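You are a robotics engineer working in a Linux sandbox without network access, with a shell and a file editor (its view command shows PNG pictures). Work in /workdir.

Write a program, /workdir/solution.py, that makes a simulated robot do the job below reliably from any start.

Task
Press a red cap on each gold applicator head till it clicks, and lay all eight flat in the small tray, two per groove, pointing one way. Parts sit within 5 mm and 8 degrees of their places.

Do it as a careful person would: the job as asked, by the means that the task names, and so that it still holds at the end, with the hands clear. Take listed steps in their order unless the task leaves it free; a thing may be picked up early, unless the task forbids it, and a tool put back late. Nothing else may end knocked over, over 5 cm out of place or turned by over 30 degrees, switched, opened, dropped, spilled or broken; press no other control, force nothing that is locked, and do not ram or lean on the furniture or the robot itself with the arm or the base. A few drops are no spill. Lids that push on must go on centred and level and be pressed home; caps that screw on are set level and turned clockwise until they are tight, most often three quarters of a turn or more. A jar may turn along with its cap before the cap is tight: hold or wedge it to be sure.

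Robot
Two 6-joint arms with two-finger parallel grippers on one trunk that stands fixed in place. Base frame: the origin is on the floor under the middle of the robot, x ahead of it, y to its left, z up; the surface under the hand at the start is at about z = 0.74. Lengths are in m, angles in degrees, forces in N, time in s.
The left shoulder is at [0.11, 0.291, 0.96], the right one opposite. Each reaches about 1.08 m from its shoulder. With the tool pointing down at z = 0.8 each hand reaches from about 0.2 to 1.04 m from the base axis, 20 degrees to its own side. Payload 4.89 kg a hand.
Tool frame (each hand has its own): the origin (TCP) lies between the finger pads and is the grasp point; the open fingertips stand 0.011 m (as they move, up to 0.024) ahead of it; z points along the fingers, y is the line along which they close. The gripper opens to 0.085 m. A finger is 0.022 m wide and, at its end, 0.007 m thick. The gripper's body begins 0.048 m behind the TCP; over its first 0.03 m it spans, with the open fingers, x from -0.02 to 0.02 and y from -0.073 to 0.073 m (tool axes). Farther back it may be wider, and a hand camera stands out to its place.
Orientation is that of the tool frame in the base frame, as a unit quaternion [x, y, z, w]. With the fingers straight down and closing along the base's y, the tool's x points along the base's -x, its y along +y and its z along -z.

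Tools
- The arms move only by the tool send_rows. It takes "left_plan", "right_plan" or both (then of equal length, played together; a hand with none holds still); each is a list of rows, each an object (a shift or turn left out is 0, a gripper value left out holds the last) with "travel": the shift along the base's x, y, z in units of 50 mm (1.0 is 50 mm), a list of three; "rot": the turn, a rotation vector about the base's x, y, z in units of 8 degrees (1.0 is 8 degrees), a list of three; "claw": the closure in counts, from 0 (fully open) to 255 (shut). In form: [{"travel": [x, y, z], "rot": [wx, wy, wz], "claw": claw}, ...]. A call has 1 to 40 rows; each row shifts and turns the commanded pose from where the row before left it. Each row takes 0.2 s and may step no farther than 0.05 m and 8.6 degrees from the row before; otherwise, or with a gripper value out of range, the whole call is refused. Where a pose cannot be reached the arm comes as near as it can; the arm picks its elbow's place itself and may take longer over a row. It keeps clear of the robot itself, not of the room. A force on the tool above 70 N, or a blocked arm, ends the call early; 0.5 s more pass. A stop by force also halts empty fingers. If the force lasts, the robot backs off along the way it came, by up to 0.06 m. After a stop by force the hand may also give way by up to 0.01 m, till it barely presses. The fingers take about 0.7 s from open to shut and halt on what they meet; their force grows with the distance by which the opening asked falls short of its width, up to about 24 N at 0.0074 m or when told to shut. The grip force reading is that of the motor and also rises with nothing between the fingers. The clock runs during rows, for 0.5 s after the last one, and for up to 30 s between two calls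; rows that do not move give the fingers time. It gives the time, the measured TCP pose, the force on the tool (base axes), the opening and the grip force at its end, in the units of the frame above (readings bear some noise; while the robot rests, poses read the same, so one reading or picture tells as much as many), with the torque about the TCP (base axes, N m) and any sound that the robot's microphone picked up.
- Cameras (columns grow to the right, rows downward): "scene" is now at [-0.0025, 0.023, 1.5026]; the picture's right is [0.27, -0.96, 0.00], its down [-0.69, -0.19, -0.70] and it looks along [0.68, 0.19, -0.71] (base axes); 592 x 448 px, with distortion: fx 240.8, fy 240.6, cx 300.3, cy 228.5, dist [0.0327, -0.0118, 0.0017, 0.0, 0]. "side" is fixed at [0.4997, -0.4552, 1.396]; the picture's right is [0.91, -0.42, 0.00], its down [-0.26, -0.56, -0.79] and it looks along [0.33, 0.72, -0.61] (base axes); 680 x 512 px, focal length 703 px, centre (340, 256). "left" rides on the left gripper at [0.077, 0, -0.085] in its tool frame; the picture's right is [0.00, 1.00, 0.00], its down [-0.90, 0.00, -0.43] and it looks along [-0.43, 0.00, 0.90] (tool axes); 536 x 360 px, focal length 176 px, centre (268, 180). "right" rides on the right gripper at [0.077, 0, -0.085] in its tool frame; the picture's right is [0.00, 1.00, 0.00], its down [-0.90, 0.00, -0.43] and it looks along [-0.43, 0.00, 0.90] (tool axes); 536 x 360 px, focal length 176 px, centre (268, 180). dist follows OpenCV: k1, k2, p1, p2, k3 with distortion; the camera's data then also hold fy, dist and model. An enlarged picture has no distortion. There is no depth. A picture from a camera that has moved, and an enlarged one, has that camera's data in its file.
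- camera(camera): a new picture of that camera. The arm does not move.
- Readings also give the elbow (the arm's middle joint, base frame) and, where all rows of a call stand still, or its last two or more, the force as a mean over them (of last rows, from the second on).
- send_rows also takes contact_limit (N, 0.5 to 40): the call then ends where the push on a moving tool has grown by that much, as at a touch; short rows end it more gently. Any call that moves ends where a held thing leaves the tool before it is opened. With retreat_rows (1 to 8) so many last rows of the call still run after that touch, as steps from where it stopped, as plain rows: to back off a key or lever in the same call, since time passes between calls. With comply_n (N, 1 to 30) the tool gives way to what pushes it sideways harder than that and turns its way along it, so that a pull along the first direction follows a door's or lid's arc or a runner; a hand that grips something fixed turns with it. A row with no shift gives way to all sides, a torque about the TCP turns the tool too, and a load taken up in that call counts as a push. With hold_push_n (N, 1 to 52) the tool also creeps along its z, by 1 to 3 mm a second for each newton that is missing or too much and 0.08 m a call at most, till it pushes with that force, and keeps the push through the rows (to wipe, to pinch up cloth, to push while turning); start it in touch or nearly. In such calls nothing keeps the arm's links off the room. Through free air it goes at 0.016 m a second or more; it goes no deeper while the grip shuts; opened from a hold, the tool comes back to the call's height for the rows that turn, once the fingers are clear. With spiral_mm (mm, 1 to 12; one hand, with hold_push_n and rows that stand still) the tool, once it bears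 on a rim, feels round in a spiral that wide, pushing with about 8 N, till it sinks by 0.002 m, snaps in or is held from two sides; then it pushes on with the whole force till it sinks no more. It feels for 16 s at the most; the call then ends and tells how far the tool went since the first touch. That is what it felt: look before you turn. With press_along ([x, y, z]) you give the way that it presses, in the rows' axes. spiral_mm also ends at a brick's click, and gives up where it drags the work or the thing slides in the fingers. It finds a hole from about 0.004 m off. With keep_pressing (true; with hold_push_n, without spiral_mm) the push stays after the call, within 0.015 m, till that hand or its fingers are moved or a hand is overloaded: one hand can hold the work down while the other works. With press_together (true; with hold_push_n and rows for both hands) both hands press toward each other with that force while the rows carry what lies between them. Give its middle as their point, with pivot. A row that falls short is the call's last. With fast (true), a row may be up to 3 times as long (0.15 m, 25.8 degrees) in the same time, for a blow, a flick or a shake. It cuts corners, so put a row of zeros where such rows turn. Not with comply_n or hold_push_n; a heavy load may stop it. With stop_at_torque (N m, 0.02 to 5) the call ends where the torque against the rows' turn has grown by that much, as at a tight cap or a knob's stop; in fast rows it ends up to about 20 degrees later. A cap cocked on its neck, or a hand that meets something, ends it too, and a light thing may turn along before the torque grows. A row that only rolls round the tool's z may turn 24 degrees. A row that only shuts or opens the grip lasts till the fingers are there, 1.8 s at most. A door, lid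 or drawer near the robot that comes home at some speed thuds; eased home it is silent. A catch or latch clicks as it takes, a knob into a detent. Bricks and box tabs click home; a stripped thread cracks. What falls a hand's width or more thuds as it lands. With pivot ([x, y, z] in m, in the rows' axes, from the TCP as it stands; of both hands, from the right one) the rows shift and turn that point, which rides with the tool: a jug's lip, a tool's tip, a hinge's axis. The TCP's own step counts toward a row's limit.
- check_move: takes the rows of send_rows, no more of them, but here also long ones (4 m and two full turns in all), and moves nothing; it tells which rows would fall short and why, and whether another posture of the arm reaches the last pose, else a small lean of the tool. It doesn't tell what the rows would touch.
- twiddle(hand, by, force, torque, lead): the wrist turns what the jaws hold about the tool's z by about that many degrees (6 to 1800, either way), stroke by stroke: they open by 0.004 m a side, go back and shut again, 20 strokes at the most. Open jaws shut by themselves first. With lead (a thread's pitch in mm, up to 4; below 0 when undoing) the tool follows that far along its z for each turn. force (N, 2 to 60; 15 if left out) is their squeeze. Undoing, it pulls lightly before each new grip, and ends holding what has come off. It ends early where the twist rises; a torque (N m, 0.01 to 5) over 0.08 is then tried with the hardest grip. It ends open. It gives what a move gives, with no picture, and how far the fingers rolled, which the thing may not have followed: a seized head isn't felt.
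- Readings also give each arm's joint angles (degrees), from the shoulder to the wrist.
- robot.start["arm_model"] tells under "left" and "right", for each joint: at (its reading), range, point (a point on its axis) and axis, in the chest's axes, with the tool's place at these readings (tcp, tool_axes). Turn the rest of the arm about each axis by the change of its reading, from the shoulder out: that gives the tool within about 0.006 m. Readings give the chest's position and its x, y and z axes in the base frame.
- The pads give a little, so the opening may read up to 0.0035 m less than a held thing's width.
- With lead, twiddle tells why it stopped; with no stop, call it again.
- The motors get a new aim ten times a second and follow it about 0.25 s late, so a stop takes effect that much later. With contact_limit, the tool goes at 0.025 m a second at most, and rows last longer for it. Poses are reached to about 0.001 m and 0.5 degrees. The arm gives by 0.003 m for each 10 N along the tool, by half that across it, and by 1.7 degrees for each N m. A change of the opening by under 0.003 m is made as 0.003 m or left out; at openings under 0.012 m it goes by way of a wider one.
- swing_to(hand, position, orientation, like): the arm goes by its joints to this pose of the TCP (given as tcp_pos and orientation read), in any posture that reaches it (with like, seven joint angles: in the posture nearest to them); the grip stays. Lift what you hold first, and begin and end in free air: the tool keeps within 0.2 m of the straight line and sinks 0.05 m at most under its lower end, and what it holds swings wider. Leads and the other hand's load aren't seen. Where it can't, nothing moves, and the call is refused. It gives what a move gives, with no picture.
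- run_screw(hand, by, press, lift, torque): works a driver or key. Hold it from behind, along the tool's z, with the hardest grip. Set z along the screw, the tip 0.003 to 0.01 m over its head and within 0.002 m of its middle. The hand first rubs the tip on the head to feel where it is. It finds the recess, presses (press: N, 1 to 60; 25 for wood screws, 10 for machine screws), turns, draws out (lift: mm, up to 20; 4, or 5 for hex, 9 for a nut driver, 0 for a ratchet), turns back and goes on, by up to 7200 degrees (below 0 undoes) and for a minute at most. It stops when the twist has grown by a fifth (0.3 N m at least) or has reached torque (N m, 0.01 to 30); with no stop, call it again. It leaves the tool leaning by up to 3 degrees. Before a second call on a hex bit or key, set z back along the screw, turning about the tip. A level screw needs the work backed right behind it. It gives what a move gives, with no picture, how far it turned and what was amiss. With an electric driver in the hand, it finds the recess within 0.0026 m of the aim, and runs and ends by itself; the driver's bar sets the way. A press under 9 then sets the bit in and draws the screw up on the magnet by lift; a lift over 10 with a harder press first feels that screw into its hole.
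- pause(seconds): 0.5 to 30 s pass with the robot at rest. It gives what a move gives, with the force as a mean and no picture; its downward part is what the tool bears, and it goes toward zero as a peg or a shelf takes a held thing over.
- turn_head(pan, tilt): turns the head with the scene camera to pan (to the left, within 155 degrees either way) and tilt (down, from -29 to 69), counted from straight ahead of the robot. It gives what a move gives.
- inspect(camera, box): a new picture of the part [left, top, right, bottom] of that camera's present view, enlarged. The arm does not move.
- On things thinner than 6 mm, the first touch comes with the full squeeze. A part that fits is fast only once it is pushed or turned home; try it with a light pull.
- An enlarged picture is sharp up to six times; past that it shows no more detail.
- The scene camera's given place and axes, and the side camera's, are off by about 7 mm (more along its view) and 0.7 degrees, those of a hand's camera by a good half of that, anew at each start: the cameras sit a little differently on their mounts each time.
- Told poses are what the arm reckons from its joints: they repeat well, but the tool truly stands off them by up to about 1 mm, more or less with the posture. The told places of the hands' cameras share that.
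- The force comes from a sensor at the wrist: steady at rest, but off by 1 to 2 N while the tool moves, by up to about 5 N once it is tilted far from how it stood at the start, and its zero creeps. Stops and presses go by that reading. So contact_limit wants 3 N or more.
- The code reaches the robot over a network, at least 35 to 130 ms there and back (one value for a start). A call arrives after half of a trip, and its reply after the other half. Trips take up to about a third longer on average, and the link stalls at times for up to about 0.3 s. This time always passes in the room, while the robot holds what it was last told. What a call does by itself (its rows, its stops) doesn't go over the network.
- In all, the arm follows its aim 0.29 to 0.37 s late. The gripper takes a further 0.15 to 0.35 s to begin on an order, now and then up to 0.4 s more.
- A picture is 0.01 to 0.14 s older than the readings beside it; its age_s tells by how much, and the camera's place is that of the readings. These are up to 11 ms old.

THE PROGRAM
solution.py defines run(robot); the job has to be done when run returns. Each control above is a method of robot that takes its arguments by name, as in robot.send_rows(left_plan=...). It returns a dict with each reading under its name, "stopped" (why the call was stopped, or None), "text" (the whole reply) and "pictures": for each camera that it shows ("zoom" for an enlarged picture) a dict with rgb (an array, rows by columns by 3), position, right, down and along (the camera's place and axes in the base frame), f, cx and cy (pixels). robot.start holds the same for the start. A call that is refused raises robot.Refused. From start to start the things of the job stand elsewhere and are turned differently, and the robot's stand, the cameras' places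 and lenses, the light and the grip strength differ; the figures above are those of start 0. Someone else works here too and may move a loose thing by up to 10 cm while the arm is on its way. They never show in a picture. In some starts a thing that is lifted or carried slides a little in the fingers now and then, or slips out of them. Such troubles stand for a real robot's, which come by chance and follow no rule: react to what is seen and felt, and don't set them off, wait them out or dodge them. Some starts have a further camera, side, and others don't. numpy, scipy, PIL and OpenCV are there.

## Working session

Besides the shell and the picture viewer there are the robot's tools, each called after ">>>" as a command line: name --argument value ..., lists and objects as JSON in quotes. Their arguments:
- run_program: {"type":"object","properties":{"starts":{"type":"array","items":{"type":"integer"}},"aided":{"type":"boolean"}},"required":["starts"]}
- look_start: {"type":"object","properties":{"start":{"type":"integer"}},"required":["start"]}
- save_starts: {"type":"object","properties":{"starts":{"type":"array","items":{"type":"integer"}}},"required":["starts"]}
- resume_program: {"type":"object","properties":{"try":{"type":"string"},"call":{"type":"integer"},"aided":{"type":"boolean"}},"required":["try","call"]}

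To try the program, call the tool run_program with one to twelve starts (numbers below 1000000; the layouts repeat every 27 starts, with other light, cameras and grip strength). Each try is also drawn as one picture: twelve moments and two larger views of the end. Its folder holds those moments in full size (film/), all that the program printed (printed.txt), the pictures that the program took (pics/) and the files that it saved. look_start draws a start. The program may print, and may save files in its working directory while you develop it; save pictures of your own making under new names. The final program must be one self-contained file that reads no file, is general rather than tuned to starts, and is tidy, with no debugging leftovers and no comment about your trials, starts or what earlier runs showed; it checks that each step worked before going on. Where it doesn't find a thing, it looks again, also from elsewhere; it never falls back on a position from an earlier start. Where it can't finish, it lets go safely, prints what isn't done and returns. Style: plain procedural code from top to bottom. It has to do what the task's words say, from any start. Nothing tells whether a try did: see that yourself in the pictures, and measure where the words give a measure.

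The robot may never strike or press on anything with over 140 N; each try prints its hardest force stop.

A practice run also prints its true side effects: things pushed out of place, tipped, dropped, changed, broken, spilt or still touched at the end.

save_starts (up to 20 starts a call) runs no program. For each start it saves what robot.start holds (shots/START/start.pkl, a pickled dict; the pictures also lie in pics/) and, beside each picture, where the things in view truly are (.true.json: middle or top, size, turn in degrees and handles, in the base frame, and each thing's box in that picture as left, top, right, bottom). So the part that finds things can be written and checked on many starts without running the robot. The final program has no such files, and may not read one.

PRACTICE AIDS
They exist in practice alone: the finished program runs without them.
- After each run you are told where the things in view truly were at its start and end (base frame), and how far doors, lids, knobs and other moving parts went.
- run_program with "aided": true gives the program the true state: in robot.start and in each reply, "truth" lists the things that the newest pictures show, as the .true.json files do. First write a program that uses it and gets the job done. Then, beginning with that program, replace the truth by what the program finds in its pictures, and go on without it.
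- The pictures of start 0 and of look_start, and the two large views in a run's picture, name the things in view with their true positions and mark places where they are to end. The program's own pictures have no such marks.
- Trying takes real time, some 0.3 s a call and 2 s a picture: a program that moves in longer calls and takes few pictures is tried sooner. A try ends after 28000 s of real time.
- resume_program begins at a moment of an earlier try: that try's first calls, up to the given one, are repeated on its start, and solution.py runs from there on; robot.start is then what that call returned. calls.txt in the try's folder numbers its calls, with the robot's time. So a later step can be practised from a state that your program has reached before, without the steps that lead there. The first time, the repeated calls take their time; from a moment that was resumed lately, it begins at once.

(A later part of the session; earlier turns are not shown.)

>>> run_program --starts '[0,2,3,4,5,8,11,14]' --aided true

```text
start 0: the program ran to its end; ended at 80 s after 45 calls; force stops 0; side effects: none; picture: runs/006_start0/film.png
truly, at the start (base frame, m): small grooved tray middle [0.672, 0.23, 0.747], turned -89.0 degrees; gold applicator head middle [0.768, 0.378, 0.747], turned 66.0 degrees; gold applicator head middle [0.592, 0.114, 0.747], turned 163.0 degrees; gold applicator head middle [0.599, 0.386, 0.747], turned 157.0 degrees; gold applicator head middle [0.877, 0.15, 0.747], turned 109.0 degrees; gold applicator head middle [0.718, 0.045, 0.747], turned -5.0 degrees; gold applicator head middle [0.78, 0.118, 0.747], turned 180.0 degrees; gold applicator head middle [0.659, 0.082, 0.747], turned -168.0 degrees; gold applicator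 head middle [0.836, 0.36, 0.747], turned 169.0 degrees; red cap middle [0.752, 0.26, 0.752], turned 1.0 degrees; red cap middle [0.753, 0.205, 0.752], turned 1.0 degrees; red cap middle [0.698, 0.259, 0.752], turned 1.0 degrees; red cap middle [0.699, 0.201, 0.752], turned 1.0 degrees; red cap middle [0.644, 0.258, 0.752], turned 1.0 degrees; red cap middle [0.645, 0.202, 0.752], turned 1.0 degrees; red cap middle [0.59, 0.255, 0.752], turned 1.0 degrees
truly, at the end (base frame, m): small grooved tray middle [0.672, 0.23, 0.747], turned -89.0 degrees; gold applicator head middle [0.768, 0.378, 0.747], turned 66.0 degrees; gold applicator head middle [0.592, 0.114, 0.747], turned 163.0 degrees; gold applicator head middle [0.693, 0.541, 0.762], turned 0.0 degrees; gold applicator head middle [0.877, 0.15, 0.747], turned 109.0 degrees; gold applicator head middle [0.718, 0.045, 0.747], turned -5.0 degrees; gold applicator head middle [0.78, 0.118, 0.747], turned 180.0 degrees; gold applicator head middle [0.659, 0.082, 0.747], turned -168.0 degrees; gold applicator head middle [0.836, 0.36, 0.747], turned 169.0 degrees; red cap middle [0.752, 0.26, 0.752], turned 1.0 degrees; red cap middle [0.753, 0.205, 0.752], turned 1.0 degrees; red cap middle [0.698, 0.259, 0.752], turned 1.0 degrees; red cap middle [0.699, 0.201, 0.752], turned 1.0 degrees; red cap middle [0.644, 0.258, 0.752], turned 1.0 degrees; red cap middle [0.645, 0.202, 0.752], turned 1.0 degrees; red cap middle [0.7, 0.509, 0.749], turned 7.0 degrees
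7793] 59.9 ['hardest press of base, trunk or arm so far: 70 N', 'stops so far: 2']
claw left 122.52252252252252 0.0447 0.0 [-0.3, -0.2, -0.3] [0.6943, 0.5369, 0.7794] 61.1 ['hardest press of base, trunk or arm so far: 70 N', 'stops so far: 2']
claw left 87.98798798798798 0.0555 0.1 [-0.5, -0.2, -0.4] [0.6943, 0.5369, 0.7794] 62.5 ['hardest press of base, trunk or arm so far: 70 N', 'stops so far: 2']
claw left 124.02402402402403 0.0435 0.3 [-0.1, -0.1, 0.1] [0.6943, 0.5369, 0.7795] 64.0 ['hardest press of base, trunk or arm so far: 70 N', 'stops so far: 2']
claw left 87.98798798798798 0.0555 0.1 [-0.2, -0.2, -0.3] [0.6942, 0.5369, 0.7786] 65.3 ['hardest press of base, trunk or arm so far: 70 N', 'stops so far: 2']
claw left 125.52552552552552 0.044 0.0 [-0.5, -1.1, 2.2] [0.6942, 0.5368, 0.7796] 66.7 ['hardest press of base, trunk or arm so far: 70 N', 'stops so far: 2']
claw left 87.98798798798798 0.056 0.0 [-0.3, -0.4, -0.2] [0.6942, 0.5367, 0.7795] 68.1 ['hardest press of base, trunk or arm so far: 70 N', 'stops so far: 2']
claw left 127.02702702702703 0.0432 0.3 [-0.5, -0.3, 0.6] [0.6942, 0.5367, 0.7799] 69.4 ['hardest press of base, trunk or arm so far: 70 N', 'stops so far: 2']
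claw left 87.98798798798798 0.056 0.1 [-0.5, 0.3, -0.3] [0.6942, 0.5366, 0.779] 70.8 ['hardest press of base, trunk or arm so far: 70 N', 'stops so far: 2']
claw left 130.03003003003002 0.0425 0.8 [-0.9, -0.5, 2.5] [0.6942, 0.5367, 0.7799] 72.1 ['hardest press of base, trunk or arm so far: 70 N', 'stops so far: 2']
claw left 87.98798798798798 0.0555 0.0 [0.0, -0.5, 0.3] [0.6942, 0.5367, 0.7787] 73.5 ['hardest press of base, trunk or arm so far: 70 N', 'stops so far: 2']
claw left 255.0 0.0125 23.9 [-0.6, 2.1, 6.2] [0.6945, 0.5386, 0.7825] 75.0 ['hardest press of base, trunk or arm so far: 70 N', 'stops so far: 2']
claw left 87.98798798798798 0.056 0.0 [-0.3, -0.5, 0.0] [0.6944, 0.5384, 0.7826] 77.4 ['hardest press of base, trunk or arm so far: 70 N', 'stops so far: 2']
claw left 60.96096096096095 0.0648 0.1 [-0.3, -0.5, -0.1] [0.6944, 0.5384, 0.7826] 78.8 ['hardest press of base, trunk or arm so far: 70 N', 'stops so far: 2']
go left [0.6925 0.5345 0.8   ] err [-0.8  0.5 -0.8] [ 0.11 -0.11 -0.23] t 79.7 F [-0.3, 0.2, -0.3] gap 0.0648 0.1 ['hardest press of base, trunk or arm so far: 70 N', 'stops so far: 2']
RES 48.0 54.8 7.5  | 47.0 50.8 2.2  | 46.0 48.5 2.6  | 45.0 45.2 2.0  | 44.5 44.7 0.0  | 44.0 43.5 0.3  | 43.5 44.0 0.0  | 43.0 43.2 0.3  | 42.0 42.5 0.8  | 0.0 12.5 23.9

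start 2: the program ran to its end; ended at 106 s after 45 calls; force stops 0; side effects: none; picture: runs/006_start2/film.png
truly, at the start (base frame, m): small grooved tray middle [0.45, 0.165, 0.747], turned -89.0 degrees; gold applicator head middle [0.59, 0.291, 0.747], turned 20.0 degrees; gold applicator head middle [0.611, 0.166, 0.747], turned -61.0 degrees; gold applicator head middle [0.568, 0.368, 0.747], turned 13.0 degrees; gold applicator head middle [0.317, -0.064, 0.747], turned 76.0 degrees; gold applicator head middle [0.321, 0.05, 0.747], turned 110.0 degrees; gold applicator head middle [0.346, 0.326, 0.747], turned -132.0 degrees; gold applicator head middle [0.457, 0.365, 0.747], turned 40.0 degrees; gold applicator head middle [0.572, -0.064, 0.747], turned -101.0 degrees; red cap middle [0.53, 0.195, 0.752], turned 1.0 degrees; red cap middle [0.532, 0.14, 0.752], turned 1.0 degrees; red cap middle [0.476, 0.193, 0.752], turned 1.0 degrees; red cap middle [0.478, 0.136, 0.752], turned 1.0 degrees; red cap middle [0.422, 0.193, 0.752], turned 1.0 degrees; red cap middle [0.424, 0.137, 0.752], turned 1.0 degrees; red cap middle [0.368, 0.19, 0.752], turned 1.0 degrees
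truly, at the end (base frame, m): small grooved tray middle [0.45, 0.165, 0.747], turned -89.0 degrees; gold applicator head middle [0.59, 0.291, 0.747], turned 20.0 degrees; gold applicator head middle [0.611, 0.166, 0.747], turned -61.0 degrees; gold applicator head middle [0.568, 0.368, 0.747], turned 13.0 degrees; gold applicator head middle [0.317, -0.064, 0.747], turned 76.0 degrees; gold applicator head middle [0.321, 0.05, 0.747], turned 110.0 degrees; gold applicator head middle [0.346, 0.326, 0.747], turned -132.0 degrees; gold applicator head middle [0.359, 0.461, 0.749], turned 0.0 degrees; gold applicator head middle [0.572, -0.064, 0.747], turned -101.0 degrees; red cap middle [0.53, 0.195, 0.752], turned 1.0 degrees; red cap middle [0.532, 0.14, 0.752], turned 1.0 degrees; red cap middle [0.476, 0.194, 0.752], turned 1.0 degrees; red cap middle [0.478, 0.136, 0.752], turned 1.0 degrees; red cap middle [0.422, 0.193, 0.752], turned 1.0 degrees; red cap middle [0.424, 0.137, 0.752], turned 1.0 degrees; red cap middle [0.359, 0.454, 0.749], turned 0.0 degrees
 -2.0 94 [0.737, 0.759]
truth red cap [0.36, 0.449, 0.749] -3.0 90 [0.74, 0.758]
go left [0.3605 0.457  0.8   ] err [ 0.7  0.5 -0.1] [ 0.34 -0.11 -0.23] t 35.5 F [0.5, -0.3, 0.0] gap 0.0683 0.1 []
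go left [0.3605 0.457  0.7627] err [1.  0.4 0.5] [ 0.23 -0.11 -0.34] t 36.9 F [0.5, -0.2, 0.2] gap 0.0683 0.0 []
claw left 112.01201201201201 0.0515 9.1 [0.7, -0.3, 0.9] [0.3615, 0.4575, 0.7633] 38.2 []
claw left 87.98798798798798 0.0561 0.1 [0.7, -0.5, 0.3] [0.3615, 0.4575, 0.7633] 39.5 []
claw left 115.01501501501501 0.0515 13.3 [0.8, -0.4, 0.4] [0.3615, 0.4576, 0.7634] 45.2 []
claw left 87.98798798798798 0.0561 0.1 [0.8, -0.4, 0.4] [0.3615, 0.4576, 0.7634] 46.9 []
claw left 118.01801801801801 0.0515 16.2 [0.5, -0.4, 3.5] [0.3616, 0.4576, 0.7635] 52.6 []
claw left 87.98798798798798 0.0554 0.1 [0.6, -0.7, 0.9] [0.3617, 0.4576, 0.7627] 53.8 []
claw left 121.02102102102103 0.0505 16.3 [0.5, -0.7, 0.5] [0.3609, 0.4574, 0.7632] 59.5 ['heard: snap']
claw left 87.98798798798798 0.0561 0.0 [0.5, -0.7, 0.3] [0.3609, 0.4574, 0.7632] 61.0 []
claw left 122.52252252252252 0.0505 16.5 [0.6, -0.7, 0.6] [0.3609, 0.4574, 0.7633] 66.7 []
claw left 87.98798798798798 0.0561 0.0 [0.6, -0.6, 0.5] [0.3609, 0.4574, 0.7633] 68.3 []
claw left 124.02402402402403 0.0505 19.3 [0.6, -0.6, 0.3] [0.3609, 0.4574, 0.7633] 74.1 []
claw left 87.98798798798798 0.0554 0.0 [0.6, -0.5, 0.4] [0.3609, 0.4574, 0.7633] 75.4 []
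claw left 125.52552552552552 0.0505 19.7 [0.5, -0.5, 0.4] [0.3609, 0.4574, 0.7633] 81.1 []
claw left 87.98798798798798 0.0554 0.1 [0.5, -0.5, 0.4] [0.3609, 0.4574, 0.7633] 82.4 []
claw left 127.02702702702703 0.0505 23.0 [0.4, -0.6, 0.9] [0.3609, 0.4574, 0.7634] 88.0 []
claw left 87.98798798798798 0.0554 0.2 [0.7, -0.7, 0.4] [0.3609, 0.4574, 0.7635] 89.8 []
claw left 130.03003003003002 0.0505 26.1 [0.6, -0.7, 0.6] [0.3609, 0.4574, 0.7635] 95.4 []
claw left 87.98798798798798 0.0554 0.0 [0.5, -0.6, 0.6] [0.3609, 0.4574, 0.7635] 96.9 []
claw left 255.0 0.0505 32.7 [0.4, -0.7, 0.3] [0.3609, 0.4574, 0.7637] 102.6 []
claw left 87.98798798798798 0.0554 0.0 [0.4, -0.6, 0.5] [0.3609, 0.4573, 0.7636] 103.9 []
claw left 60.96096096096095 0.0644 0.1 [0.5, -0.7, 0.4] [0.3609, 0.4573, 0.7637] 105.3 []
go left [0.3605 0.457  0.8   ] err [1.1 0.5 0.6] [ 0.34 -0.23  0.23] t 106.2 F [0.4, -0.2, -0.4] gap 0.0644 0.0 []
RES 48.0 51.5 9.1  | 47.0 51.5 13.3  | 46.0 51.5 16.2  | 45.0 50.5 16.3 SNAP | 44.5 50.5 16.5  | 44.0 50.5 19.3  | 43.5 50.5 19.7  | 43.0 50.5 23.0  | 42.0 50.5 26.1  | 0.0 50.5 32.7

start 3: the program ran to its end; ended at 78 s after 45 calls; force stops 0; side effects: none; picture: runs/006_start3/film.png
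truly, at the start (base frame, m): small grooved tray middle [0.716, 0.162, 0.747], turned -88.0 degrees; gold applicator head middle [0.626, 0.356, 0.747], turned 134.0 degrees; gold applicator head middle [0.571, -0.009, 0.747], turned 8.0 degrees; gold applicator head middle [0.593, 0.284, 0.747], turned 48.0 degrees; gold applicator head middle [0.754, 0.041, 0.747], turned 104.0 degrees; gold applicator head middle [0.727, 0.385, 0.747], turned -104.0 degrees; gold applicator head middle [0.736, -0.094, 0.747], turned 137.0 degrees; gold applicator head middle [0.81, 0.304, 0.747], turned -37.0 degrees; gold applicator head middle [0.842, -0.065, 0.747], turned 15.0 degrees; red cap middle [0.796, 0.193, 0.752], turned 2.0 degrees; red cap middle [0.798, 0.139, 0.752], turned 2.0 degrees; red cap middle [0.742, 0.191, 0.752], turned 2.0 degrees; red cap middle [0.744, 0.133, 0.752], turned 2.0 degrees; red cap middle [0.688, 0.19, 0.752], turned 2.0 degrees; red cap middle [0.69, 0.134, 0.752], turned 2.0 degrees; red cap middle [0.634, 0.186, 0.752], turned 2.0 degrees
truly, at the end (base frame, m): small grooved tray middle [0.716, 0.162, 0.747], turned -88.0 degrees; gold applicator head middle [0.626, 0.356, 0.747], turned 134.0 degrees; gold applicator head middle [0.571, -0.009, 0.747], turned 8.0 degrees; gold applicator head middle [0.647, 0.469, 0.762], turned -1.0 degrees; gold applicator head middle [0.754, 0.041, 0.747], turned 104.0 degrees; gold applicator head middle [0.727, 0.385, 0.747], turned -104.0 degrees; gold applicator head middle [0.736, -0.094, 0.747], turned 137.0 degrees; gold applicator head middle [0.81, 0.304, 0.747], turned -37.0 degrees; gold applicator head middle [0.842, -0.065, 0.747], turned 15.0 degrees; red cap middle [0.797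, 0.192, 0.752], turned 2.0 degrees; red cap middle [0.798, 0.138, 0.752], turned 2.0 degrees; red cap middle [0.743, 0.19, 0.752], turned 2.0 degrees; red cap middle [0.744, 0.133, 0.752], turned 2.0 degrees; red cap middle [0.689, 0.19, 0.752], turned 2.0 degrees; red cap middle [0.69, 0.133, 0.752], turned 2.0 degrees; red cap middle [0.654, 0.437, 0.749], turned 2.0 degrees
, 0.7794] 58.6 ['hardest press of base, trunk or arm so far: 40 N', 'stops so far: 2']
claw left 122.52252252252252 0.044 0.1 [-0.1, 0.4, 0.1] [0.6476, 0.4675, 0.7797] 60.0 ['hardest press of base, trunk or arm so far: 40 N', 'stops so far: 2']
claw left 87.98798798798798 0.056 0.0 [-0.3, 0.0, -0.2] [0.6476, 0.4673, 0.7788] 61.3 ['hardest press of base, trunk or arm so far: 40 N', 'stops so far: 2']
claw left 124.02402402402403 0.0445 0.9 [-0.3, -0.4, 2.4] [0.6477, 0.4675, 0.7797] 62.7 ['hardest press of base, trunk or arm so far: 40 N', 'stops so far: 2']
claw left 87.98798798798798 0.0552 0.1 [-0.3, -0.2, -0.2] [0.6477, 0.4674, 0.7797] 64.0 ['hardest press of base, trunk or arm so far: 40 N', 'stops so far: 2']
claw left 125.52552552552552 0.0435 0.1 [-0.3, -0.3, 0.4] [0.6477, 0.4674, 0.7801] 65.2 ['hardest press of base, trunk or arm so far: 40 N', 'stops so far: 2']
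claw left 87.98798798798798 0.0557 0.1 [-0.1, -0.4, -0.3] [0.6477, 0.4673, 0.7789] 66.5 ['hardest press of base, trunk or arm so far: 40 N', 'stops so far: 2']
claw left 127.02702702702703 0.0429 0.8 [-0.9, -0.3, 2.3] [0.6478, 0.4673, 0.78] 67.9 ['hardest press of base, trunk or arm so far: 40 N', 'stops so far: 2']
claw left 87.98798798798798 0.0557 0.1 [-0.2, -0.2, -0.1] [0.6475, 0.4671, 0.779] 69.2 ['hardest press of base, trunk or arm so far: 40 N', 'stops so far: 2']
claw left 130.03003003003002 0.0419 0.6 [-0.4, -0.8, 2.2] [0.648, 0.4675, 0.7799] 70.4 ['hardest press of base, trunk or arm so far: 40 N', 'stops so far: 2']
claw left 87.98798798798798 0.056 0.0 [0.4, -0.6, -0.3] [0.6477, 0.4675, 0.7789] 71.7 ['hardest press of base, trunk or arm so far: 40 N', 'stops so far: 2']
claw left 255.0 0.012 26.3 [-1.5, -0.6, 7.0] [0.6482, 0.4676, 0.782] 73.7 ['hardest press of base, trunk or arm so far: 40 N', 'stops so far: 2']
claw left 87.98798798798798 0.0557 0.1 [-0.1, -0.6, -0.3] [0.6481, 0.4676, 0.782] 75.7 ['hardest press of base, trunk or arm so far: 40 N', 'stops so far: 2']
claw left 60.96096096096095 0.0648 0.0 [-0.1, -0.8, -0.4] [0.6481, 0.4676, 0.782] 77.0 ['hardest press of base, trunk or arm so far: 40 N', 'stops so far: 2']
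go left [0.6465 0.4655 0.8   ] err [-0.5  0.5 -1.6] [-0.34 -0.11  0.11] t 78.0 F [-0.3, -0.5, -0.1] gap 0.0648 0.0 ['hardest press of base, trunk or arm so far: 40 N', 'stops so far: 2']
RES 48.0 53.6 7.3  | 47.0 49.6 1.4  | 46.0 48.0 2.4  | 45.0 45.6 1.8  | 44.5 44.0 0.1  | 44.0 44.5 0.9  | 43.5 43.5 0.1  | 43.0 42.9 0.8  | 42.0 41.9 0.6  | 0.0 12.0 26.3

start 4: the program ran to its end; ended at 99 s after 45 calls; force stops 0; side effects: none; picture: runs/006_start4/film.png
truly, at the start (base frame, m): small grooved tray middle [0.711, 0.152, 0.747], turned -92.0 degrees; gold applicator head middle [0.685, 0.392, 0.747], turned 99.0 degrees; gold applicator head middle [0.55, 0.059, 0.747], turned -14.0 degrees; gold applicator head middle [0.742, 0.285, 0.747], turned 79.0 degrees; gold applicator head middle [0.639, -0.029, 0.747], turned 132.0 degrees; gold applicator head middle [0.755, 0.394, 0.747], turned 127.0 degrees; gold applicator head middle [0.872, -0.008, 0.747], turned 90.0 degrees; gold applicator head middle [0.548, 0.209, 0.747], turned 76.0 degrees; gold applicator head middle [0.875, 0.215, 0.747], turned 165.0 degrees; red cap middle [0.793, 0.177, 0.752], turned -2.0 degrees; red cap middle [0.791, 0.123, 0.752], turned -2.0 degrees; red cap middle [0.739, 0.179, 0.752], turned -2.0 degrees; red cap middle [0.737, 0.122, 0.752], turned -2.0 degrees; red cap middle [0.685, 0.182, 0.752], turned -2.0 degrees; red cap middle [0.683, 0.126, 0.752], turned -2.0 degrees; red cap middle [0.631, 0.182, 0.752], turned -2.0 degrees
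truly, at the end (base frame, m): small grooved tray middle [0.711, 0.153, 0.747], turned -92.0 degrees; gold applicator head middle [0.685, 0.392, 0.747], turned 99.0 degrees; gold applicator head middle [0.55, 0.059, 0.747], turned -14.0 degrees; gold applicator head middle [0.742, 0.285, 0.747], turned 79.0 degrees; gold applicator head middle [0.639, -0.029, 0.747], turned 132.0 degrees; gold applicator head middle [0.755, 0.394, 0.747], turned 127.0 degrees; gold applicator head middle [0.872, -0.008, 0.747], turned 90.0 degrees; gold applicator head middle [0.611, 0.313, 0.749], turned 0.0 degrees; gold applicator head middle [0.875, 0.215, 0.747], turned 165.0 degrees; red cap middle [0.793, 0.177, 0.752], turned -2.0 degrees; red cap middle [0.791, 0.123, 0.752], turned -2.0 degrees; red cap middle [0.739, 0.179, 0.752], turned -2.0 degrees; red cap middle [0.737, 0.122, 0.752], turned -2.0 degrees; red cap middle [0.685, 0.182, 0.752], turned -2.0 degrees; red cap middle [0.683, 0.126, 0.752], turned -2.0 degrees; red cap middle [0.611, 0.306, 0.749], turned 0.0 degrees
tor head [0.611, 0.32, 0.748] 1.0 95 [0.737, 0.759]
truth red cap [0.611, 0.305, 0.749] 2.0 90 [0.74, 0.758]
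go left [0.611 0.313 0.8  ] err [-0.2  0.3 -0.4] [0.23 0.   0.23] t 33.1 F [0.1, 0.5, 0.8] gap 0.0681 0.0 []
go left [0.611  0.313  0.7627] err [0.  0.4 0.4] [0.23 0.11 0.11] t 34.5 F [0.3, -0.5, 0.4] gap 0.0681 0.1 []
claw left 112.01201201201201 0.0515 10.5 [0.5, -0.5, 0.8] [0.6111, 0.3134, 0.7631] 35.7 []
claw left 87.98798798798798 0.0559 0.0 [0.4, -0.5, 0.5] [0.6111, 0.3134, 0.7631] 37.0 []
claw left 115.01501501501501 0.0515 15.4 [0.2, -0.4, 0.7] [0.6111, 0.3134, 0.7632] 38.8 []
claw left 87.98798798798798 0.0556 0.0 [0.4, -0.5, 0.7] [0.6111, 0.3134, 0.7632] 40.0 []
claw left 118.01801801801801 0.0504 15.3 [0.3, -0.2, 3.0] [0.6112, 0.3133, 0.7635] 45.7 ['heard: snap']
claw left 87.98798798798798 0.0559 0.0 [0.5, -0.3, 0.4] [0.6112, 0.3133, 0.7635] 47.3 []
claw left 121.02102102102103 0.0504 19.5 [0.2, -0.3, 2.9] [0.6113, 0.3133, 0.7635] 53.0 []
claw left 87.98798798798798 0.0556 0.0 [0.1, 0.1, 0.5] [0.6105, 0.313, 0.7635] 54.4 []
claw left 122.52252252252252 0.0504 18.1 [0.0, -0.1, 3.0] [0.6106, 0.313, 0.7636] 60.0 []
claw left 87.98798798798798 0.0556 0.0 [0.5, 0.2, 0.1] [0.6105, 0.3127, 0.7624] 61.3 []
claw left 124.02402402402403 0.0504 22.4 [0.4, 0.0, 0.2] [0.6105, 0.3126, 0.7626] 66.9 []
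claw left 87.98798798798798 0.0556 0.0 [0.4, 0.1, 0.1] [0.6106, 0.3126, 0.7626] 68.5 []
claw left 125.52552552552552 0.0504 22.8 [0.3, 0.2, 0.3] [0.6106, 0.3126, 0.7626] 74.2 []
claw left 87.98798798798798 0.0556 0.1 [0.3, 0.2, 0.3] [0.6106, 0.3126, 0.7626] 75.4 []
claw left 127.02702702702703 0.0504 26.2 [0.4, 0.3, 0.9] [0.6106, 0.3126, 0.7627] 81.1 []
claw left 87.98798798798798 0.0556 0.0 [0.3, 0.3, 0.4] [0.6106, 0.3126, 0.7627] 82.9 []
claw left 130.03003003003002 0.0504 29.3 [0.5, 0.0, 0.5] [0.6106, 0.3126, 0.7628] 88.5 []
claw left 87.98798798798798 0.0556 0.1 [0.3, 0.1, 0.7] [0.6106, 0.3126, 0.7628] 89.8 []
claw left 255.0 0.0504 38.1 [0.3, 0.1, 0.2] [0.6106, 0.3126, 0.7629] 95.4 []
claw left 87.98798798798798 0.0556 0.0 [0.2, 0.0, 0.2] [0.6106, 0.3126, 0.7629] 96.6 []
claw left 60.96096096096095 0.0645 0.1 [0.4, 0.2, 0.1] [0.6106, 0.3126, 0.7629] 97.9 []
go left [0.611 0.313 0.8  ] err [-0.3  0.   0.5] [ 0.11 -0.11  0.11] t 98.7 F [0.4, 0.7, -0.1] gap 0.0645 0.0 []
RES 48.0 51.5 10.5  | 47.0 51.5 15.4  | 46.0 50.4 15.3 SNAP | 45.0 50.4 19.5  | 44.5 50.4 18.1  | 44.0 50.4 22.4  | 43.5 50.4 22.8  | 43.0 50.4 26.2  | 42.0 50.4 29.3  | 0.0 50.4 38.1

start 5: the program ran to its end; ended at 109 s after 45 calls; force stops 0; side effects: none; picture: runs/006_start5/film.png
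truly, at the start (base frame, m): small grooved tray middle [0.746, 0.18, 0.747], turned -90.0 degrees; gold applicator head middle [0.875, -0.003, 0.747], turned 41.0 degrees; gold applicator head middle [0.689, -0.057, 0.747], turned -161.0 degrees; gold applicator head middle [0.616, 0.029, 0.747], turned -147.0 degrees; gold applicator head middle [0.862, 0.317, 0.747], turned -33.0 degrees; gold applicator head middle [0.805, 0.426, 0.747], turned 137.0 degrees; gold applicator head middle [0.907, 0.185, 0.747], turned 140.0 degrees; gold applicator head middle [0.789, 0.497, 0.747], turned -106.0 degrees; gold applicator head middle [0.703, 0.068, 0.747], turned -177.0 degrees; red cap middle [0.827, 0.207, 0.752], turned 0.0 degrees; red cap middle [0.827, 0.153, 0.752], turned 0.0 degrees; red cap middle [0.773, 0.208, 0.752], turned 0.0 degrees; red cap middle [0.773, 0.15, 0.752], turned 0.0 degrees; red cap middle [0.719, 0.209, 0.752], turned 0.0 degrees; red cap middle [0.719, 0.152, 0.752], turned 0.0 degrees; red cap middle [0.665, 0.207, 0.752], turned 0.0 degrees
truly, at the end (base frame, m): small grooved tray middle [0.746, 0.18, 0.747], turned -90.0 degrees; gold applicator head middle [0.875, -0.003, 0.747], turned 41.0 degrees; gold applicator head middle [0.689, -0.057, 0.747], turned -161.0 degrees; gold applicator head middle [0.616, 0.029, 0.747], turned -147.0 degrees; gold applicator head middle [0.862, 0.317, 0.747], turned -33.0 degrees; gold applicator head middle [0.805, 0.426, 0.747], turned 137.0 degrees; gold applicator head middle [0.907, 0.185, 0.747], turned 140.0 degrees; gold applicator head middle [0.648, 0.343, 0.749], turned 0.0 degrees; gold applicator head middle [0.703, 0.068, 0.747], turned -177.0 degrees; red cap middle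 [0.827, 0.207, 0.752], turned 0.0 degrees; red cap middle [0.827, 0.153, 0.752], turned 0.0 degrees; red cap middle [0.773, 0.207, 0.752], turned 0.0 degrees; red cap middle [0.773, 0.15, 0.752], turned 0.0 degrees; red cap middle [0.719, 0.208, 0.752], turned 0.0 degrees; red cap middle [0.719, 0.152, 0.752], turned 0.0 degrees; red cap middle [0.648, 0.335, 0.749], turned 0.0 degrees
 0.762] 64.5 ['hardest press of base, trunk or arm so far: 36 N', 'stops so far: 1']
claw left 122.52252252252252 0.0504 16.8 [-0.2, -0.2, 0.2] [0.6469, 0.34, 0.7621] 70.2 ['hardest press of base, trunk or arm so far: 36 N', 'stops so far: 1']
claw left 87.98798798798798 0.0561 0.1 [-0.3, -0.2, 0.3] [0.6469, 0.34, 0.7621] 71.5 ['hardest press of base, trunk or arm so far: 36 N', 'stops so far: 1']
claw left 124.02402402402403 0.0504 16.4 [-0.1, -0.5, 0.0] [0.6469, 0.34, 0.7621] 77.2 ['hardest press of base, trunk or arm so far: 36 N', 'stops so far: 1']
claw left 87.98798798798798 0.0561 0.0 [-0.3, -0.3, 0.3] [0.6469, 0.34, 0.7621] 78.7 ['hardest press of base, trunk or arm so far: 36 N', 'stops so far: 1']
claw left 125.52552552552552 0.0504 19.4 [-0.1, 0.0, 0.2] [0.6469, 0.34, 0.7621] 84.5 ['hardest press of base, trunk or arm so far: 36 N', 'stops so far: 1']
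claw left 87.98798798798798 0.0561 0.0 [-0.4, -0.1, 0.3] [0.6469, 0.34, 0.7621] 85.7 ['hardest press of base, trunk or arm so far: 36 N', 'stops so far: 1']
claw left 127.02702702702703 0.0504 19.3 [-0.3, 0.1, 0.5] [0.6469, 0.34, 0.7622] 91.4 ['hardest press of base, trunk or arm so far: 36 N', 'stops so far: 1']
claw left 87.98798798798798 0.0561 0.1 [-0.1, -0.2, 0.2] [0.6469, 0.34, 0.7622] 92.7 ['hardest press of base, trunk or arm so far: 36 N', 'stops so far: 1']
claw left 130.03003003003002 0.0504 21.4 [-0.1, -0.2, 0.4] [0.6469, 0.34, 0.7623] 98.4 ['hardest press of base, trunk or arm so far: 36 N', 'stops so far: 1']
claw left 87.98798798798798 0.0556 0.1 [0.0, -0.2, 0.2] [0.6469, 0.34, 0.7623] 99.7 ['hardest press of base, trunk or arm so far: 36 N', 'stops so far: 1']
claw left 255.0 0.0504 27.4 [-0.3, 0.0, 0.0] [0.6469, 0.3399, 0.7624] 105.4 ['hardest press of base, trunk or arm so far: 36 N', 'stops so far: 1']
claw left 87.98798798798798 0.0556 0.0 [0.0, -0.1, 0.0] [0.6469, 0.3399, 0.7624] 106.7 ['hardest press of base, trunk or arm so far: 36 N', 'stops so far: 1']
claw left 60.96096096096095 0.0649 0.1 [-0.4, -0.1, 0.3] [0.6469, 0.3399, 0.7624] 108.0 ['hardest press of base, trunk or arm so far: 36 N', 'stops so far: 1']
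go left [0.6465 0.34   0.8   ] err [ 0.6  0.1 -1.1] [ 0.11 -0.34 -0.23] t 108.9 F [0.2, -0.4, -0.5] gap 0.0649 0.1 ['hardest press of base, trunk or arm so far: 36 N', 'stops so far: 1']
RES 48.0 51.7 8.0  | 47.0 51.7 11.0  | 46.0 51.2 13.4  | 45.0 50.4 14.3 SNAP | 44.5 50.4 16.8  | 44.0 50.4 16.4  | 43.5 50.4 19.4  | 43.0 50.4 19.3  | 42.0 50.4 21.4  | 0.0 50.4 27.4

start 8: the program ran to its end; ended at 79 s after 45 calls; force stops 0; side effects: none; picture: runs/006_start8/film.png
truly, at the start (base frame, m): small grooved tray middle [0.746, 0.28, 0.747], turned -90.0 degrees; gold applicator head middle [0.801, 0.155, 0.747], turned -121.0 degrees; gold applicator head middle [0.702, 0.447, 0.747], turned -51.0 degrees; gold applicator head middle [0.77, 0.43, 0.747], turned -15.0 degrees; gold applicator head middle [0.736, 0.013, 0.747], turned -44.0 degrees; gold applicator head middle [0.593, 0.308, 0.747], turned 37.0 degrees; gold applicator head middle [0.708, 0.143, 0.747], turned 95.0 degrees; gold applicator head middle [0.925, 0.18, 0.747], turned 107.0 degrees; gold applicator head middle [0.909, 0.309, 0.747], turned -58.0 degrees; red cap middle [0.827, 0.307, 0.752], turned 0.0 degrees; red cap middle [0.827, 0.253, 0.752], turned 0.0 degrees; red cap middle [0.773, 0.308, 0.752], turned 0.0 degrees; red cap middle [0.773, 0.25, 0.752], turned 0.0 degrees; red cap middle [0.719, 0.309, 0.752], turned 0.0 degrees; red cap middle [0.719, 0.252, 0.752], turned 0.0 degrees; red cap middle [0.665, 0.307, 0.752], turned 0.0 degrees
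truly, at the end (base frame, m): small grooved tray middle [0.746, 0.28, 0.747], turned -90.0 degrees; gold applicator head middle [0.801, 0.155, 0.747], turned -121.0 degrees; gold applicator head middle [0.702, 0.447, 0.747], turned -51.0 degrees; gold applicator head middle [0.77, 0.43, 0.747], turned -15.0 degrees; gold applicator head middle [0.736, 0.013, 0.747], turned -44.0 degrees; gold applicator head middle [0.797, 0.589, 0.762], turned 0.0 degrees; gold applicator head middle [0.708, 0.143, 0.747], turned 95.0 degrees; gold applicator head middle [0.925, 0.18, 0.747], turned 107.0 degrees; gold applicator head middle [0.909, 0.309, 0.747], turned -58.0 degrees; red cap middle [0.827, 0.308, 0.752], turned 0.0 degrees; red cap middle [0.827, 0.253, 0.752], turned 0.0 degrees; red cap middle [0.773, 0.308, 0.752], turned 0.0 degrees; red cap middle [0.773, 0.25, 0.752], turned 0.0 degrees; red cap middle [0.719, 0.309, 0.752], turned 0.0 degrees; red cap middle [0.719, 0.253, 0.752], turned 0.0 degrees; red cap middle [0.804, 0.556, 0.749], turned 4.0 degrees
.2, 0.4] [0.7984, 0.5865, 0.7798] 58.7 ['hardest press of base, trunk or arm so far: 58 N', 'stops so far: 2']
claw left 122.52252252252252 0.0448 0.2 [-0.6, 0.2, 0.7] [0.7985, 0.5865, 0.7799] 60.3 ['hardest press of base, trunk or arm so far: 58 N', 'stops so far: 2']
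claw left 87.98798798798798 0.056 0.1 [0.2, -0.1, -0.3] [0.7984, 0.5865, 0.7793] 61.6 ['hardest press of base, trunk or arm so far: 58 N', 'stops so far: 2']
claw left 124.02402402402403 0.0442 0.6 [-0.5, 0.2, 1.4] [0.7984, 0.5865, 0.78] 63.2 ['hardest press of base, trunk or arm so far: 58 N', 'stops so far: 2']
claw left 87.98798798798798 0.056 0.0 [0.0, 0.3, 0.3] [0.7985, 0.5865, 0.7787] 64.5 ['hardest press of base, trunk or arm so far: 58 N', 'stops so far: 2']
claw left 125.52552552552552 0.0429 0.1 [-0.6, 0.0, 2.0] [0.7988, 0.5865, 0.78] 65.9 ['hardest press of base, trunk or arm so far: 58 N', 'stops so far: 2']
claw left 87.98798798798798 0.056 0.1 [-0.4, 0.0, 0.5] [0.7986, 0.5864, 0.7789] 67.2 ['hardest press of base, trunk or arm so far: 58 N', 'stops so far: 2']
claw left 127.02702702702703 0.0432 0.6 [0.0, 0.1, 2.7] [0.7987, 0.5862, 0.78] 68.5 ['hardest press of base, trunk or arm so far: 58 N', 'stops so far: 2']
claw left 87.98798798798798 0.056 0.1 [-0.1, 0.2, 0.4] [0.7987, 0.5863, 0.7789] 69.9 ['hardest press of base, trunk or arm so far: 58 N', 'stops so far: 2']
claw left 130.03003003003002 0.0422 1.4 [0.3, -0.4, 2.5] [0.7986, 0.5869, 0.7801] 71.2 ['hardest press of base, trunk or arm so far: 58 N', 'stops so far: 2']
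claw left 87.98798798798798 0.055 0.1 [0.2, 0.2, 0.8] [0.7987, 0.5867, 0.7791] 72.6 ['hardest press of base, trunk or arm so far: 58 N', 'stops so far: 2']
claw left 255.0 0.0122 33.0 [-1.0, 1.2, 5.7] [0.7989, 0.5872, 0.7823] 74.2 ['hardest press of base, trunk or arm so far: 58 N', 'stops so far: 2']
claw left 87.98798798798798 0.0557 0.0 [-0.5, 0.4, 0.1] [0.7988, 0.5872, 0.7826] 76.5 ['hardest press of base, trunk or arm so far: 58 N', 'stops so far: 2']
claw left 60.96096096096095 0.0643 0.0 [-0.3, 0.2, 0.2] [0.7988, 0.5872, 0.7825] 77.9 ['hardest press of base, trunk or arm so far: 58 N', 'stops so far: 2']
go left [0.797  0.5845 0.8   ] err [-0.5  0.1  0. ] [0.11 0.   0.23] t 78.8 F [-0.2, 0.3, 0.3] gap 0.0643 0.0 ['hardest press of base, trunk or arm so far: 58 N', 'stops so far: 2']
RES 48.0 51.8 4.7  | 47.0 49.3 2.0  | 46.0 47.4 1.3  | 45.0 45.1 1.3  | 44.5 44.8 0.2  | 44.0 44.2 0.6  | 43.5 42.9 0.1  | 43.0 43.2 0.6  | 42.0 42.2 1.4  | 0.0 12.2 33.0

start 11: the program ran to its end; ended at 114 s after 45 calls; force stops 0; side effects: none; picture: runs/006_start11/film.png
truly, at the start (base frame, m): small grooved tray middle [0.446, 0.18, 0.747], turned -90.0 degrees; gold applicator head middle [0.399, 0.375, 0.747], turned -110.0 degrees; gold applicator head middle [0.283, 0.298, 0.747], turned 42.0 degrees; gold applicator head middle [0.293, 0.067, 0.747], turned -26.0 degrees; gold applicator head middle [0.283, 0.175, 0.747], turned -26.0 degrees; gold applicator head middle [0.631, 0.208, 0.747], turned 17.0 degrees; gold applicator head middle [0.616, 0.34, 0.747], turned -32.0 degrees; gold applicator head middle [0.409, 0.3, 0.747], turned -159.0 degrees; gold applicator head middle [0.403, 0.051, 0.747], turned -57.0 degrees; red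 cap middle [0.527, 0.207, 0.752], turned 0.0 degrees; red cap middle [0.527, 0.153, 0.752], turned 0.0 degrees; red cap middle [0.473, 0.208, 0.752], turned 0.0 degrees; red cap middle [0.473, 0.15, 0.752], turned 0.0 degrees; red cap middle [0.419, 0.209, 0.752], turned 0.0 degrees; red cap middle [0.419, 0.152, 0.752], turned 0.0 degrees; red cap middle [0.365, 0.207, 0.752], turned 0.0 degrees
truly, at the end (base frame, m): small grooved tray middle [0.446, 0.18, 0.747], turned -90.0 degrees; gold applicator head middle [0.497, 0.492, 0.762], turned 0.0 degrees; gold applicator head middle [0.283, 0.298, 0.747], turned 42.0 degrees; gold applicator head middle [0.293, 0.067, 0.747], turned -26.0 degrees; gold applicator head middle [0.283, 0.175, 0.747], turned -26.0 degrees; gold applicator head middle [0.631, 0.208, 0.747], turned 17.0 degrees; gold applicator head middle [0.616, 0.34, 0.747], turned -32.0 degrees; gold applicator head middle [0.409, 0.3, 0.747], turned -159.0 degrees; gold applicator head middle [0.403, 0.051, 0.747], turned -57.0 degrees; red cap middle [0.527, 0.208, 0.752], turned 0.0 degrees; red cap middle [0.527, 0.153, 0.752], turned 0.0 degrees; red cap middle [0.473, 0.208, 0.752], turned 0.0 degrees; red cap middle [0.473, 0.15, 0.752], turned 0.0 degrees; red cap middle [0.419, 0.209, 0.752], turned 0.0 degrees; red cap middle [0.419, 0.153, 0.752], turned 0.0 degrees; red cap middle [0.502, 0.461, 0.749], turned 0.0 degrees
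0.4693, 0.7694] 67.8 ['hardest press of base, trunk or arm so far: 48 N', 'stops so far: 2']
claw left 122.52252252252252 0.058 28.1 [0.3, 0.4, 0.4] [0.4993, 0.4693, 0.7695] 73.6 ['hardest press of base, trunk or arm so far: 48 N', 'stops so far: 2']
claw left 87.98798798798798 0.058 4.5 [0.4, 0.1, 0.5] [0.4993, 0.4694, 0.7695] 75.1 ['hardest press of base, trunk or arm so far: 48 N', 'stops so far: 2']
claw left 124.02402402402403 0.058 27.3 [0.2, 0.4, 0.6] [0.4993, 0.4694, 0.7695] 80.9 ['hardest press of base, trunk or arm so far: 48 N', 'stops so far: 2']
claw left 87.98798798798798 0.058 5.0 [0.0, -0.2, 2.9] [0.4993, 0.4694, 0.7693] 82.4 ['hardest press of base, trunk or arm so far: 48 N', 'stops so far: 2']
claw left 125.52552552552552 0.058 28.1 [0.1, 0.4, 0.7] [0.4993, 0.4694, 0.7695] 88.2 ['hardest press of base, trunk or arm so far: 48 N', 'stops so far: 2']
claw left 87.98798798798798 0.058 5.2 [0.1, 0.6, 0.2] [0.4993, 0.4694, 0.7694] 89.7 ['hardest press of base, trunk or arm so far: 48 N', 'stops so far: 2']
claw left 127.02702702702703 0.058 28.0 [0.0, 0.2, 0.4] [0.4993, 0.4694, 0.7695] 95.5 ['hardest press of base, trunk or arm so far: 48 N', 'stops so far: 2']
claw left 87.98798798798798 0.058 4.9 [0.2, 0.1, 2.5] [0.4993, 0.4694, 0.7693] 97.0 ['hardest press of base, trunk or arm so far: 48 N', 'stops so far: 2']
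claw left 130.03003003003002 0.058 27.8 [0.0, 0.2, 0.7] [0.4993, 0.4694, 0.7695] 102.8 ['hardest press of base, trunk or arm so far: 48 N', 'stops so far: 2']
claw left 87.98798798798798 0.058 5.2 [-0.1, 0.1, 0.2] [0.4993, 0.4694, 0.7694] 104.3 ['hardest press of base, trunk or arm so far: 48 N', 'stops so far: 2']
claw left 255.0 0.058 27.3 [-0.1, 0.0, 0.5] [0.4993, 0.4694, 0.7695] 110.1 ['hardest press of base, trunk or arm so far: 48 N', 'stops so far: 2']
claw left 87.98798798798798 0.058 5.3 [-0.1, 0.0, -0.1] [0.4993, 0.4694, 0.7695] 111.7 ['hardest press of base, trunk or arm so far: 48 N', 'stops so far: 2']
claw left 60.96096096096095 0.0644 0.0 [-0.2, 0.1, 0.4] [0.4993, 0.4694, 0.7695] 113.4 ['hardest press of base, trunk or arm so far: 48 N', 'stops so far: 2']
go left [0.498  0.4675 0.8   ] err [ 1.   1.2 -1.5] [ 0.    0.11 -0.11] t 114.4 F [-0.3, -0.7, 0.6] gap 0.0644 0.1 ['hardest press of base, trunk or arm so far: 48 N', 'stops so far: 2']
RES 48.0 58.4 29.4  | 47.0 58.0 27.5  | 46.0 58.0 27.7  | 45.0 58.0 27.4  | 44.5 58.0 28.1  | 44.0 58.0 27.3  | 43.5 58.0 28.1  | 43.0 58.0 28.0  | 42.0 58.0 27.8  | 0.0 58.0 27.3

start 14: the program ran to its end; ended at 99 s after 45 calls; force stops 0; side effects: none; picture: runs/006_start14/film.png
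truly, at the start (base frame, m): small grooved tray middle [0.605, 0.266, 0.747], turned -84.0 degrees; gold applicator head middle [0.703, 0.502, 0.747], turned 115.0 degrees; gold applicator head middle [0.607, 0.087, 0.747], turned 151.0 degrees; gold applicator head middle [0.773, 0.341, 0.747], turned -61.0 degrees; gold applicator head middle [0.512, 0.129, 0.747], turned 128.0 degrees; gold applicator head middle [0.686, 0.407, 0.747], turned 44.0 degrees; gold applicator head middle [0.582, 0.433, 0.747], turned 13.0 degrees; gold applicator head middle [0.831, 0.253, 0.747], turned -151.0 degrees; gold applicator head middle [0.77, 0.105, 0.747], turned -155.0 degrees; red cap middle [0.683, 0.302, 0.752], turned 6.0 degrees; red cap middle [0.689, 0.248, 0.752], turned 6.0 degrees; red cap middle [0.629, 0.296, 0.752], turned 6.0 degrees; red cap middle [0.635, 0.239, 0.752], turned 6.0 degrees; red cap middle [0.575, 0.291, 0.752], turned 6.0 degrees; red cap middle [0.581, 0.236, 0.752], turned 6.0 degrees; red cap middle [0.522, 0.284, 0.752], turned 6.0 degrees
truly, at the end (base frame, m): small grooved tray middle [0.605, 0.266, 0.747], turned -84.0 degrees; gold applicator head middle [0.703, 0.502, 0.747], turned 115.0 degrees; gold applicator head middle [0.607, 0.087, 0.747], turned 151.0 degrees; gold applicator head middle [0.773, 0.341, 0.747], turned -61.0 degrees; gold applicator head middle [0.512, 0.129, 0.747], turned 128.0 degrees; gold applicator head middle [0.686, 0.407, 0.747], turned 44.0 degrees; gold applicator head middle [0.504, 0.564, 0.749], turned 0.0 degrees; gold applicator head middle [0.831, 0.253, 0.747], turned -151.0 degrees; gold applicator head middle [0.77, 0.105, 0.747], turned -155.0 degrees; red cap middle [0.683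, 0.302, 0.752], turned 6.0 degrees; red cap middle [0.689, 0.248, 0.752], turned 6.0 degrees; red cap middle [0.629, 0.297, 0.752], turned 6.0 degrees; red cap middle [0.635, 0.239, 0.752], turned 6.0 degrees; red cap middle [0.575, 0.292, 0.752], turned 6.0 degrees; red cap middle [0.581, 0.236, 0.752], turned 6.0 degrees; red cap middle [0.504, 0.556, 0.749], turned 0.0 degrees
0.565, 0.748] -1.0 95 [0.737, 0.759]
truth red cap [0.505, 0.552, 0.749] -1.0 90 [0.74, 0.758]
go left [0.505 0.559 0.8  ] err [ 0.5  0.8 -0.3] [0.11 0.11 0.  ] t 34.5 F [0.3, 0.6, -0.1] gap 0.068 0.1 []
go left [0.505  0.559  0.7627] err [ 0.4  0.7 -0.5] [ 0.    0.11 -0.11] t 35.9 F [-0.2, -0.1, 0.1] gap 0.068 0.1 []
claw left 112.01201201201201 0.0517 12.2 [0.0, -0.5, 0.7] [0.5053, 0.5596, 0.7624] 37.4 []
claw left 87.98798798798798 0.0561 0.0 [0.0, 0.0, 0.3] [0.5053, 0.5596, 0.7624] 38.4 []
claw left 115.01501501501501 0.0513 15.8 [0.0, -0.2, 0.1] [0.5053, 0.5596, 0.7625] 39.7 []
claw left 87.98798798798798 0.0557 0.2 [-0.2, -0.6, 0.2] [0.5053, 0.5596, 0.7625] 41.3 []
claw left 118.01801801801801 0.0504 15.8 [0.1, -0.4, 0.5] [0.5052, 0.5596, 0.763] 47.0 ['heard: snap']
claw left 87.98798798798798 0.0561 0.0 [0.2, -0.4, 0.4] [0.5052, 0.5596, 0.763] 48.2 []
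claw left 121.02102102102103 0.0504 20.0 [0.0, -0.3, 0.1] [0.5052, 0.5596, 0.763] 53.8 []
claw left 87.98798798798798 0.0557 0.1 [0.1, -0.5, 0.2] [0.5052, 0.5596, 0.763] 55.5 []
claw left 122.52252252252252 0.0504 19.9 [-0.4, -0.4, 0.0] [0.5052, 0.5595, 0.7631] 61.1 []
claw left 87.98798798798798 0.0557 0.0 [0.2, -0.4, 0.5] [0.5052, 0.5595, 0.7631] 62.4 []
claw left 124.02402402402403 0.0504 24.1 [0.0, -0.4, 0.2] [0.5052, 0.5595, 0.7631] 68.0 []
claw left 87.98798798798798 0.0557 0.1 [0.3, 0.0, 0.2] [0.5047, 0.5603, 0.7627] 69.2 []
claw left 125.52552552552552 0.0504 23.3 [0.4, 0.1, 0.2] [0.5047, 0.5603, 0.7627] 74.9 []
claw left 87.98798798798798 0.0557 0.1 [0.5, -0.1, 0.0] [0.5047, 0.5603, 0.7628] 76.1 []
claw left 127.02702702702703 0.0504 27.5 [0.5, 0.0, 0.1] [0.5047, 0.5603, 0.7628] 81.8 []
claw left 87.98798798798798 0.0557 0.0 [0.6, 0.0, -0.1] [0.5047, 0.5603, 0.7628] 83.0 []
claw left 130.03003003003002 0.0504 31.4 [0.6, 0.1, 0.4] [0.5047, 0.5603, 0.7629] 88.7 []
claw left 87.98798798798798 0.0557 0.1 [0.0, -0.6, 0.2] [0.5048, 0.5602, 0.7622] 90.3 []
claw left 255.0 0.0504 39.7 [-0.1, -0.4, 0.4] [0.5048, 0.5602, 0.7623] 96.0 []
claw left 87.98798798798798 0.0557 0.0 [0.0, -0.4, 0.4] [0.5048, 0.5602, 0.7623] 97.2 []
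claw left 60.96096096096095 0.0645 0.1 [0.0, -0.3, 0.4] [0.5048, 0.5602, 0.7623] 98.4 []
go left [0.505 0.559 0.8  ] err [-0.7  1.3 -0.4] [ 0.    0.   -0.11] t 99.3 F [1.5, 0.4, 0.1] gap 0.0645 0.0 []
RES 48.0 51.7 12.2  | 47.0 51.3 15.8  | 46.0 50.4 15.8 SNAP | 45.0 50.4 20.0  | 44.5 50.4 19.9  | 44.0 50.4 24.1  | 43.5 50.4 23.3  | 43.0 50.4 27.5  | 42.0 50.4 31.4  | 0.0 50.4 39.7
```

```bash
cd /workdir; grep RES runs/*/printed.txt
```

```text
runs/006_start0/printed.txt:RES 48.0 54.8 7.5  | 47.0 50.8 2.2  | 46.0 48.5 2.6  | 45.0 45.2 2.0  | 44.5 44.7 0.0  | 44.0 43.5 0.3  | 43.5 44.0 0.0  | 43.0 43.2 0.3  | 42.0 42.5 0.8  | 0.0 12.5 23.9 
runs/006_start11/printed.txt:RES 48.0 58.4 29.4  | 47.0 58.0 27.5  | 46.0 58.0 27.7  | 45.0 58.0 27.4  | 44.5 58.0 28.1  | 44.0 58.0 27.3  | 43.5 58.0 28.1  | 43.0 58.0 28.0  | 42.0 58.0 27.8  | 0.0 58.0 27.3 
runs/006_start14/printed.txt:RES 48.0 51.7 12.2  | 47.0 51.3 15.8  | 46.0 50.4 15.8 SNAP | 45.0 50.4 20.0  | 44.5 50.4 19.9  | 44.0 50.4 24.1  | 43.5 50.4 23.3  | 43.0 50.4 27.5  | 42.0 50.4 31.4  | 0.0 50.4 39.7 
runs/006_start2/printed.txt:RES 48.0 51.5 9.1  | 47.0 51.5 13.3  | 46.0 51.5 16.2  | 45.0 50.5 16.3 SNAP | 44.5 50.5 16.5  | 44.0 50.5 19.3  | 43.5 50.5 19.7  | 43.0 50.5 23.0  | 42.0 50.5 26.1  | 0.0 50.5 32.7 
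runs/006_start3/printed.txt:RES 48.0 53.6 7.3  | 47.0 49.6 1.4  | 46.0 48.0 2.4  | 45.0 45.6 1.8  | 44.5 44.0 0.1  | 44.0 44.5 0.9  | 43.5 43.5 0.1  | 43.0 42.9 0.8  | 42.0 41.9 0.6  | 0.0 12.0 26.3 
runs/006_start4/printed.txt:RES 48.0 51.5 10.5  | 47.0 51.5 15.4  | 46.0 50.4 15.3 SNAP | 45.0 50.4 19.5  | 44.5 50.4 18.1  | 44.0 50.4 22.4  | 43.5 50.4 22.8  | 43.0 50.4 26.2  | 42.0 50.4 29.3  | 0.0 50.4 38.1 
runs/006_start5/printed.txt:RES 48.0 51.7 8.0  | 47.0 51.7 11.0  | 46.0 51.2 13.4  | 45.0 50.4 14.3 SNAP | 44.5 50.4 16.8  | 44.0 50.4 16.4  | 43.5 50.4 19.4  | 43.0 50.4 19.3  | 42.0 50.4 21.4  | 0.0 50.4 27.4 
runs/006_start8/printed.txt:RES 48.0 51.8 4.7  | 47.0 49.3 2.0  | 46.0 47.4 1.3  | 45.0 45.1 1.3  | 44.5 44.8 0.2  | 44.0 44.2 0.6  | 43.5 42.9 0.1  | 43.0 43.2 0.6  | 42.0 42.2 1.4  | 0.0 12.2 33.0 
```

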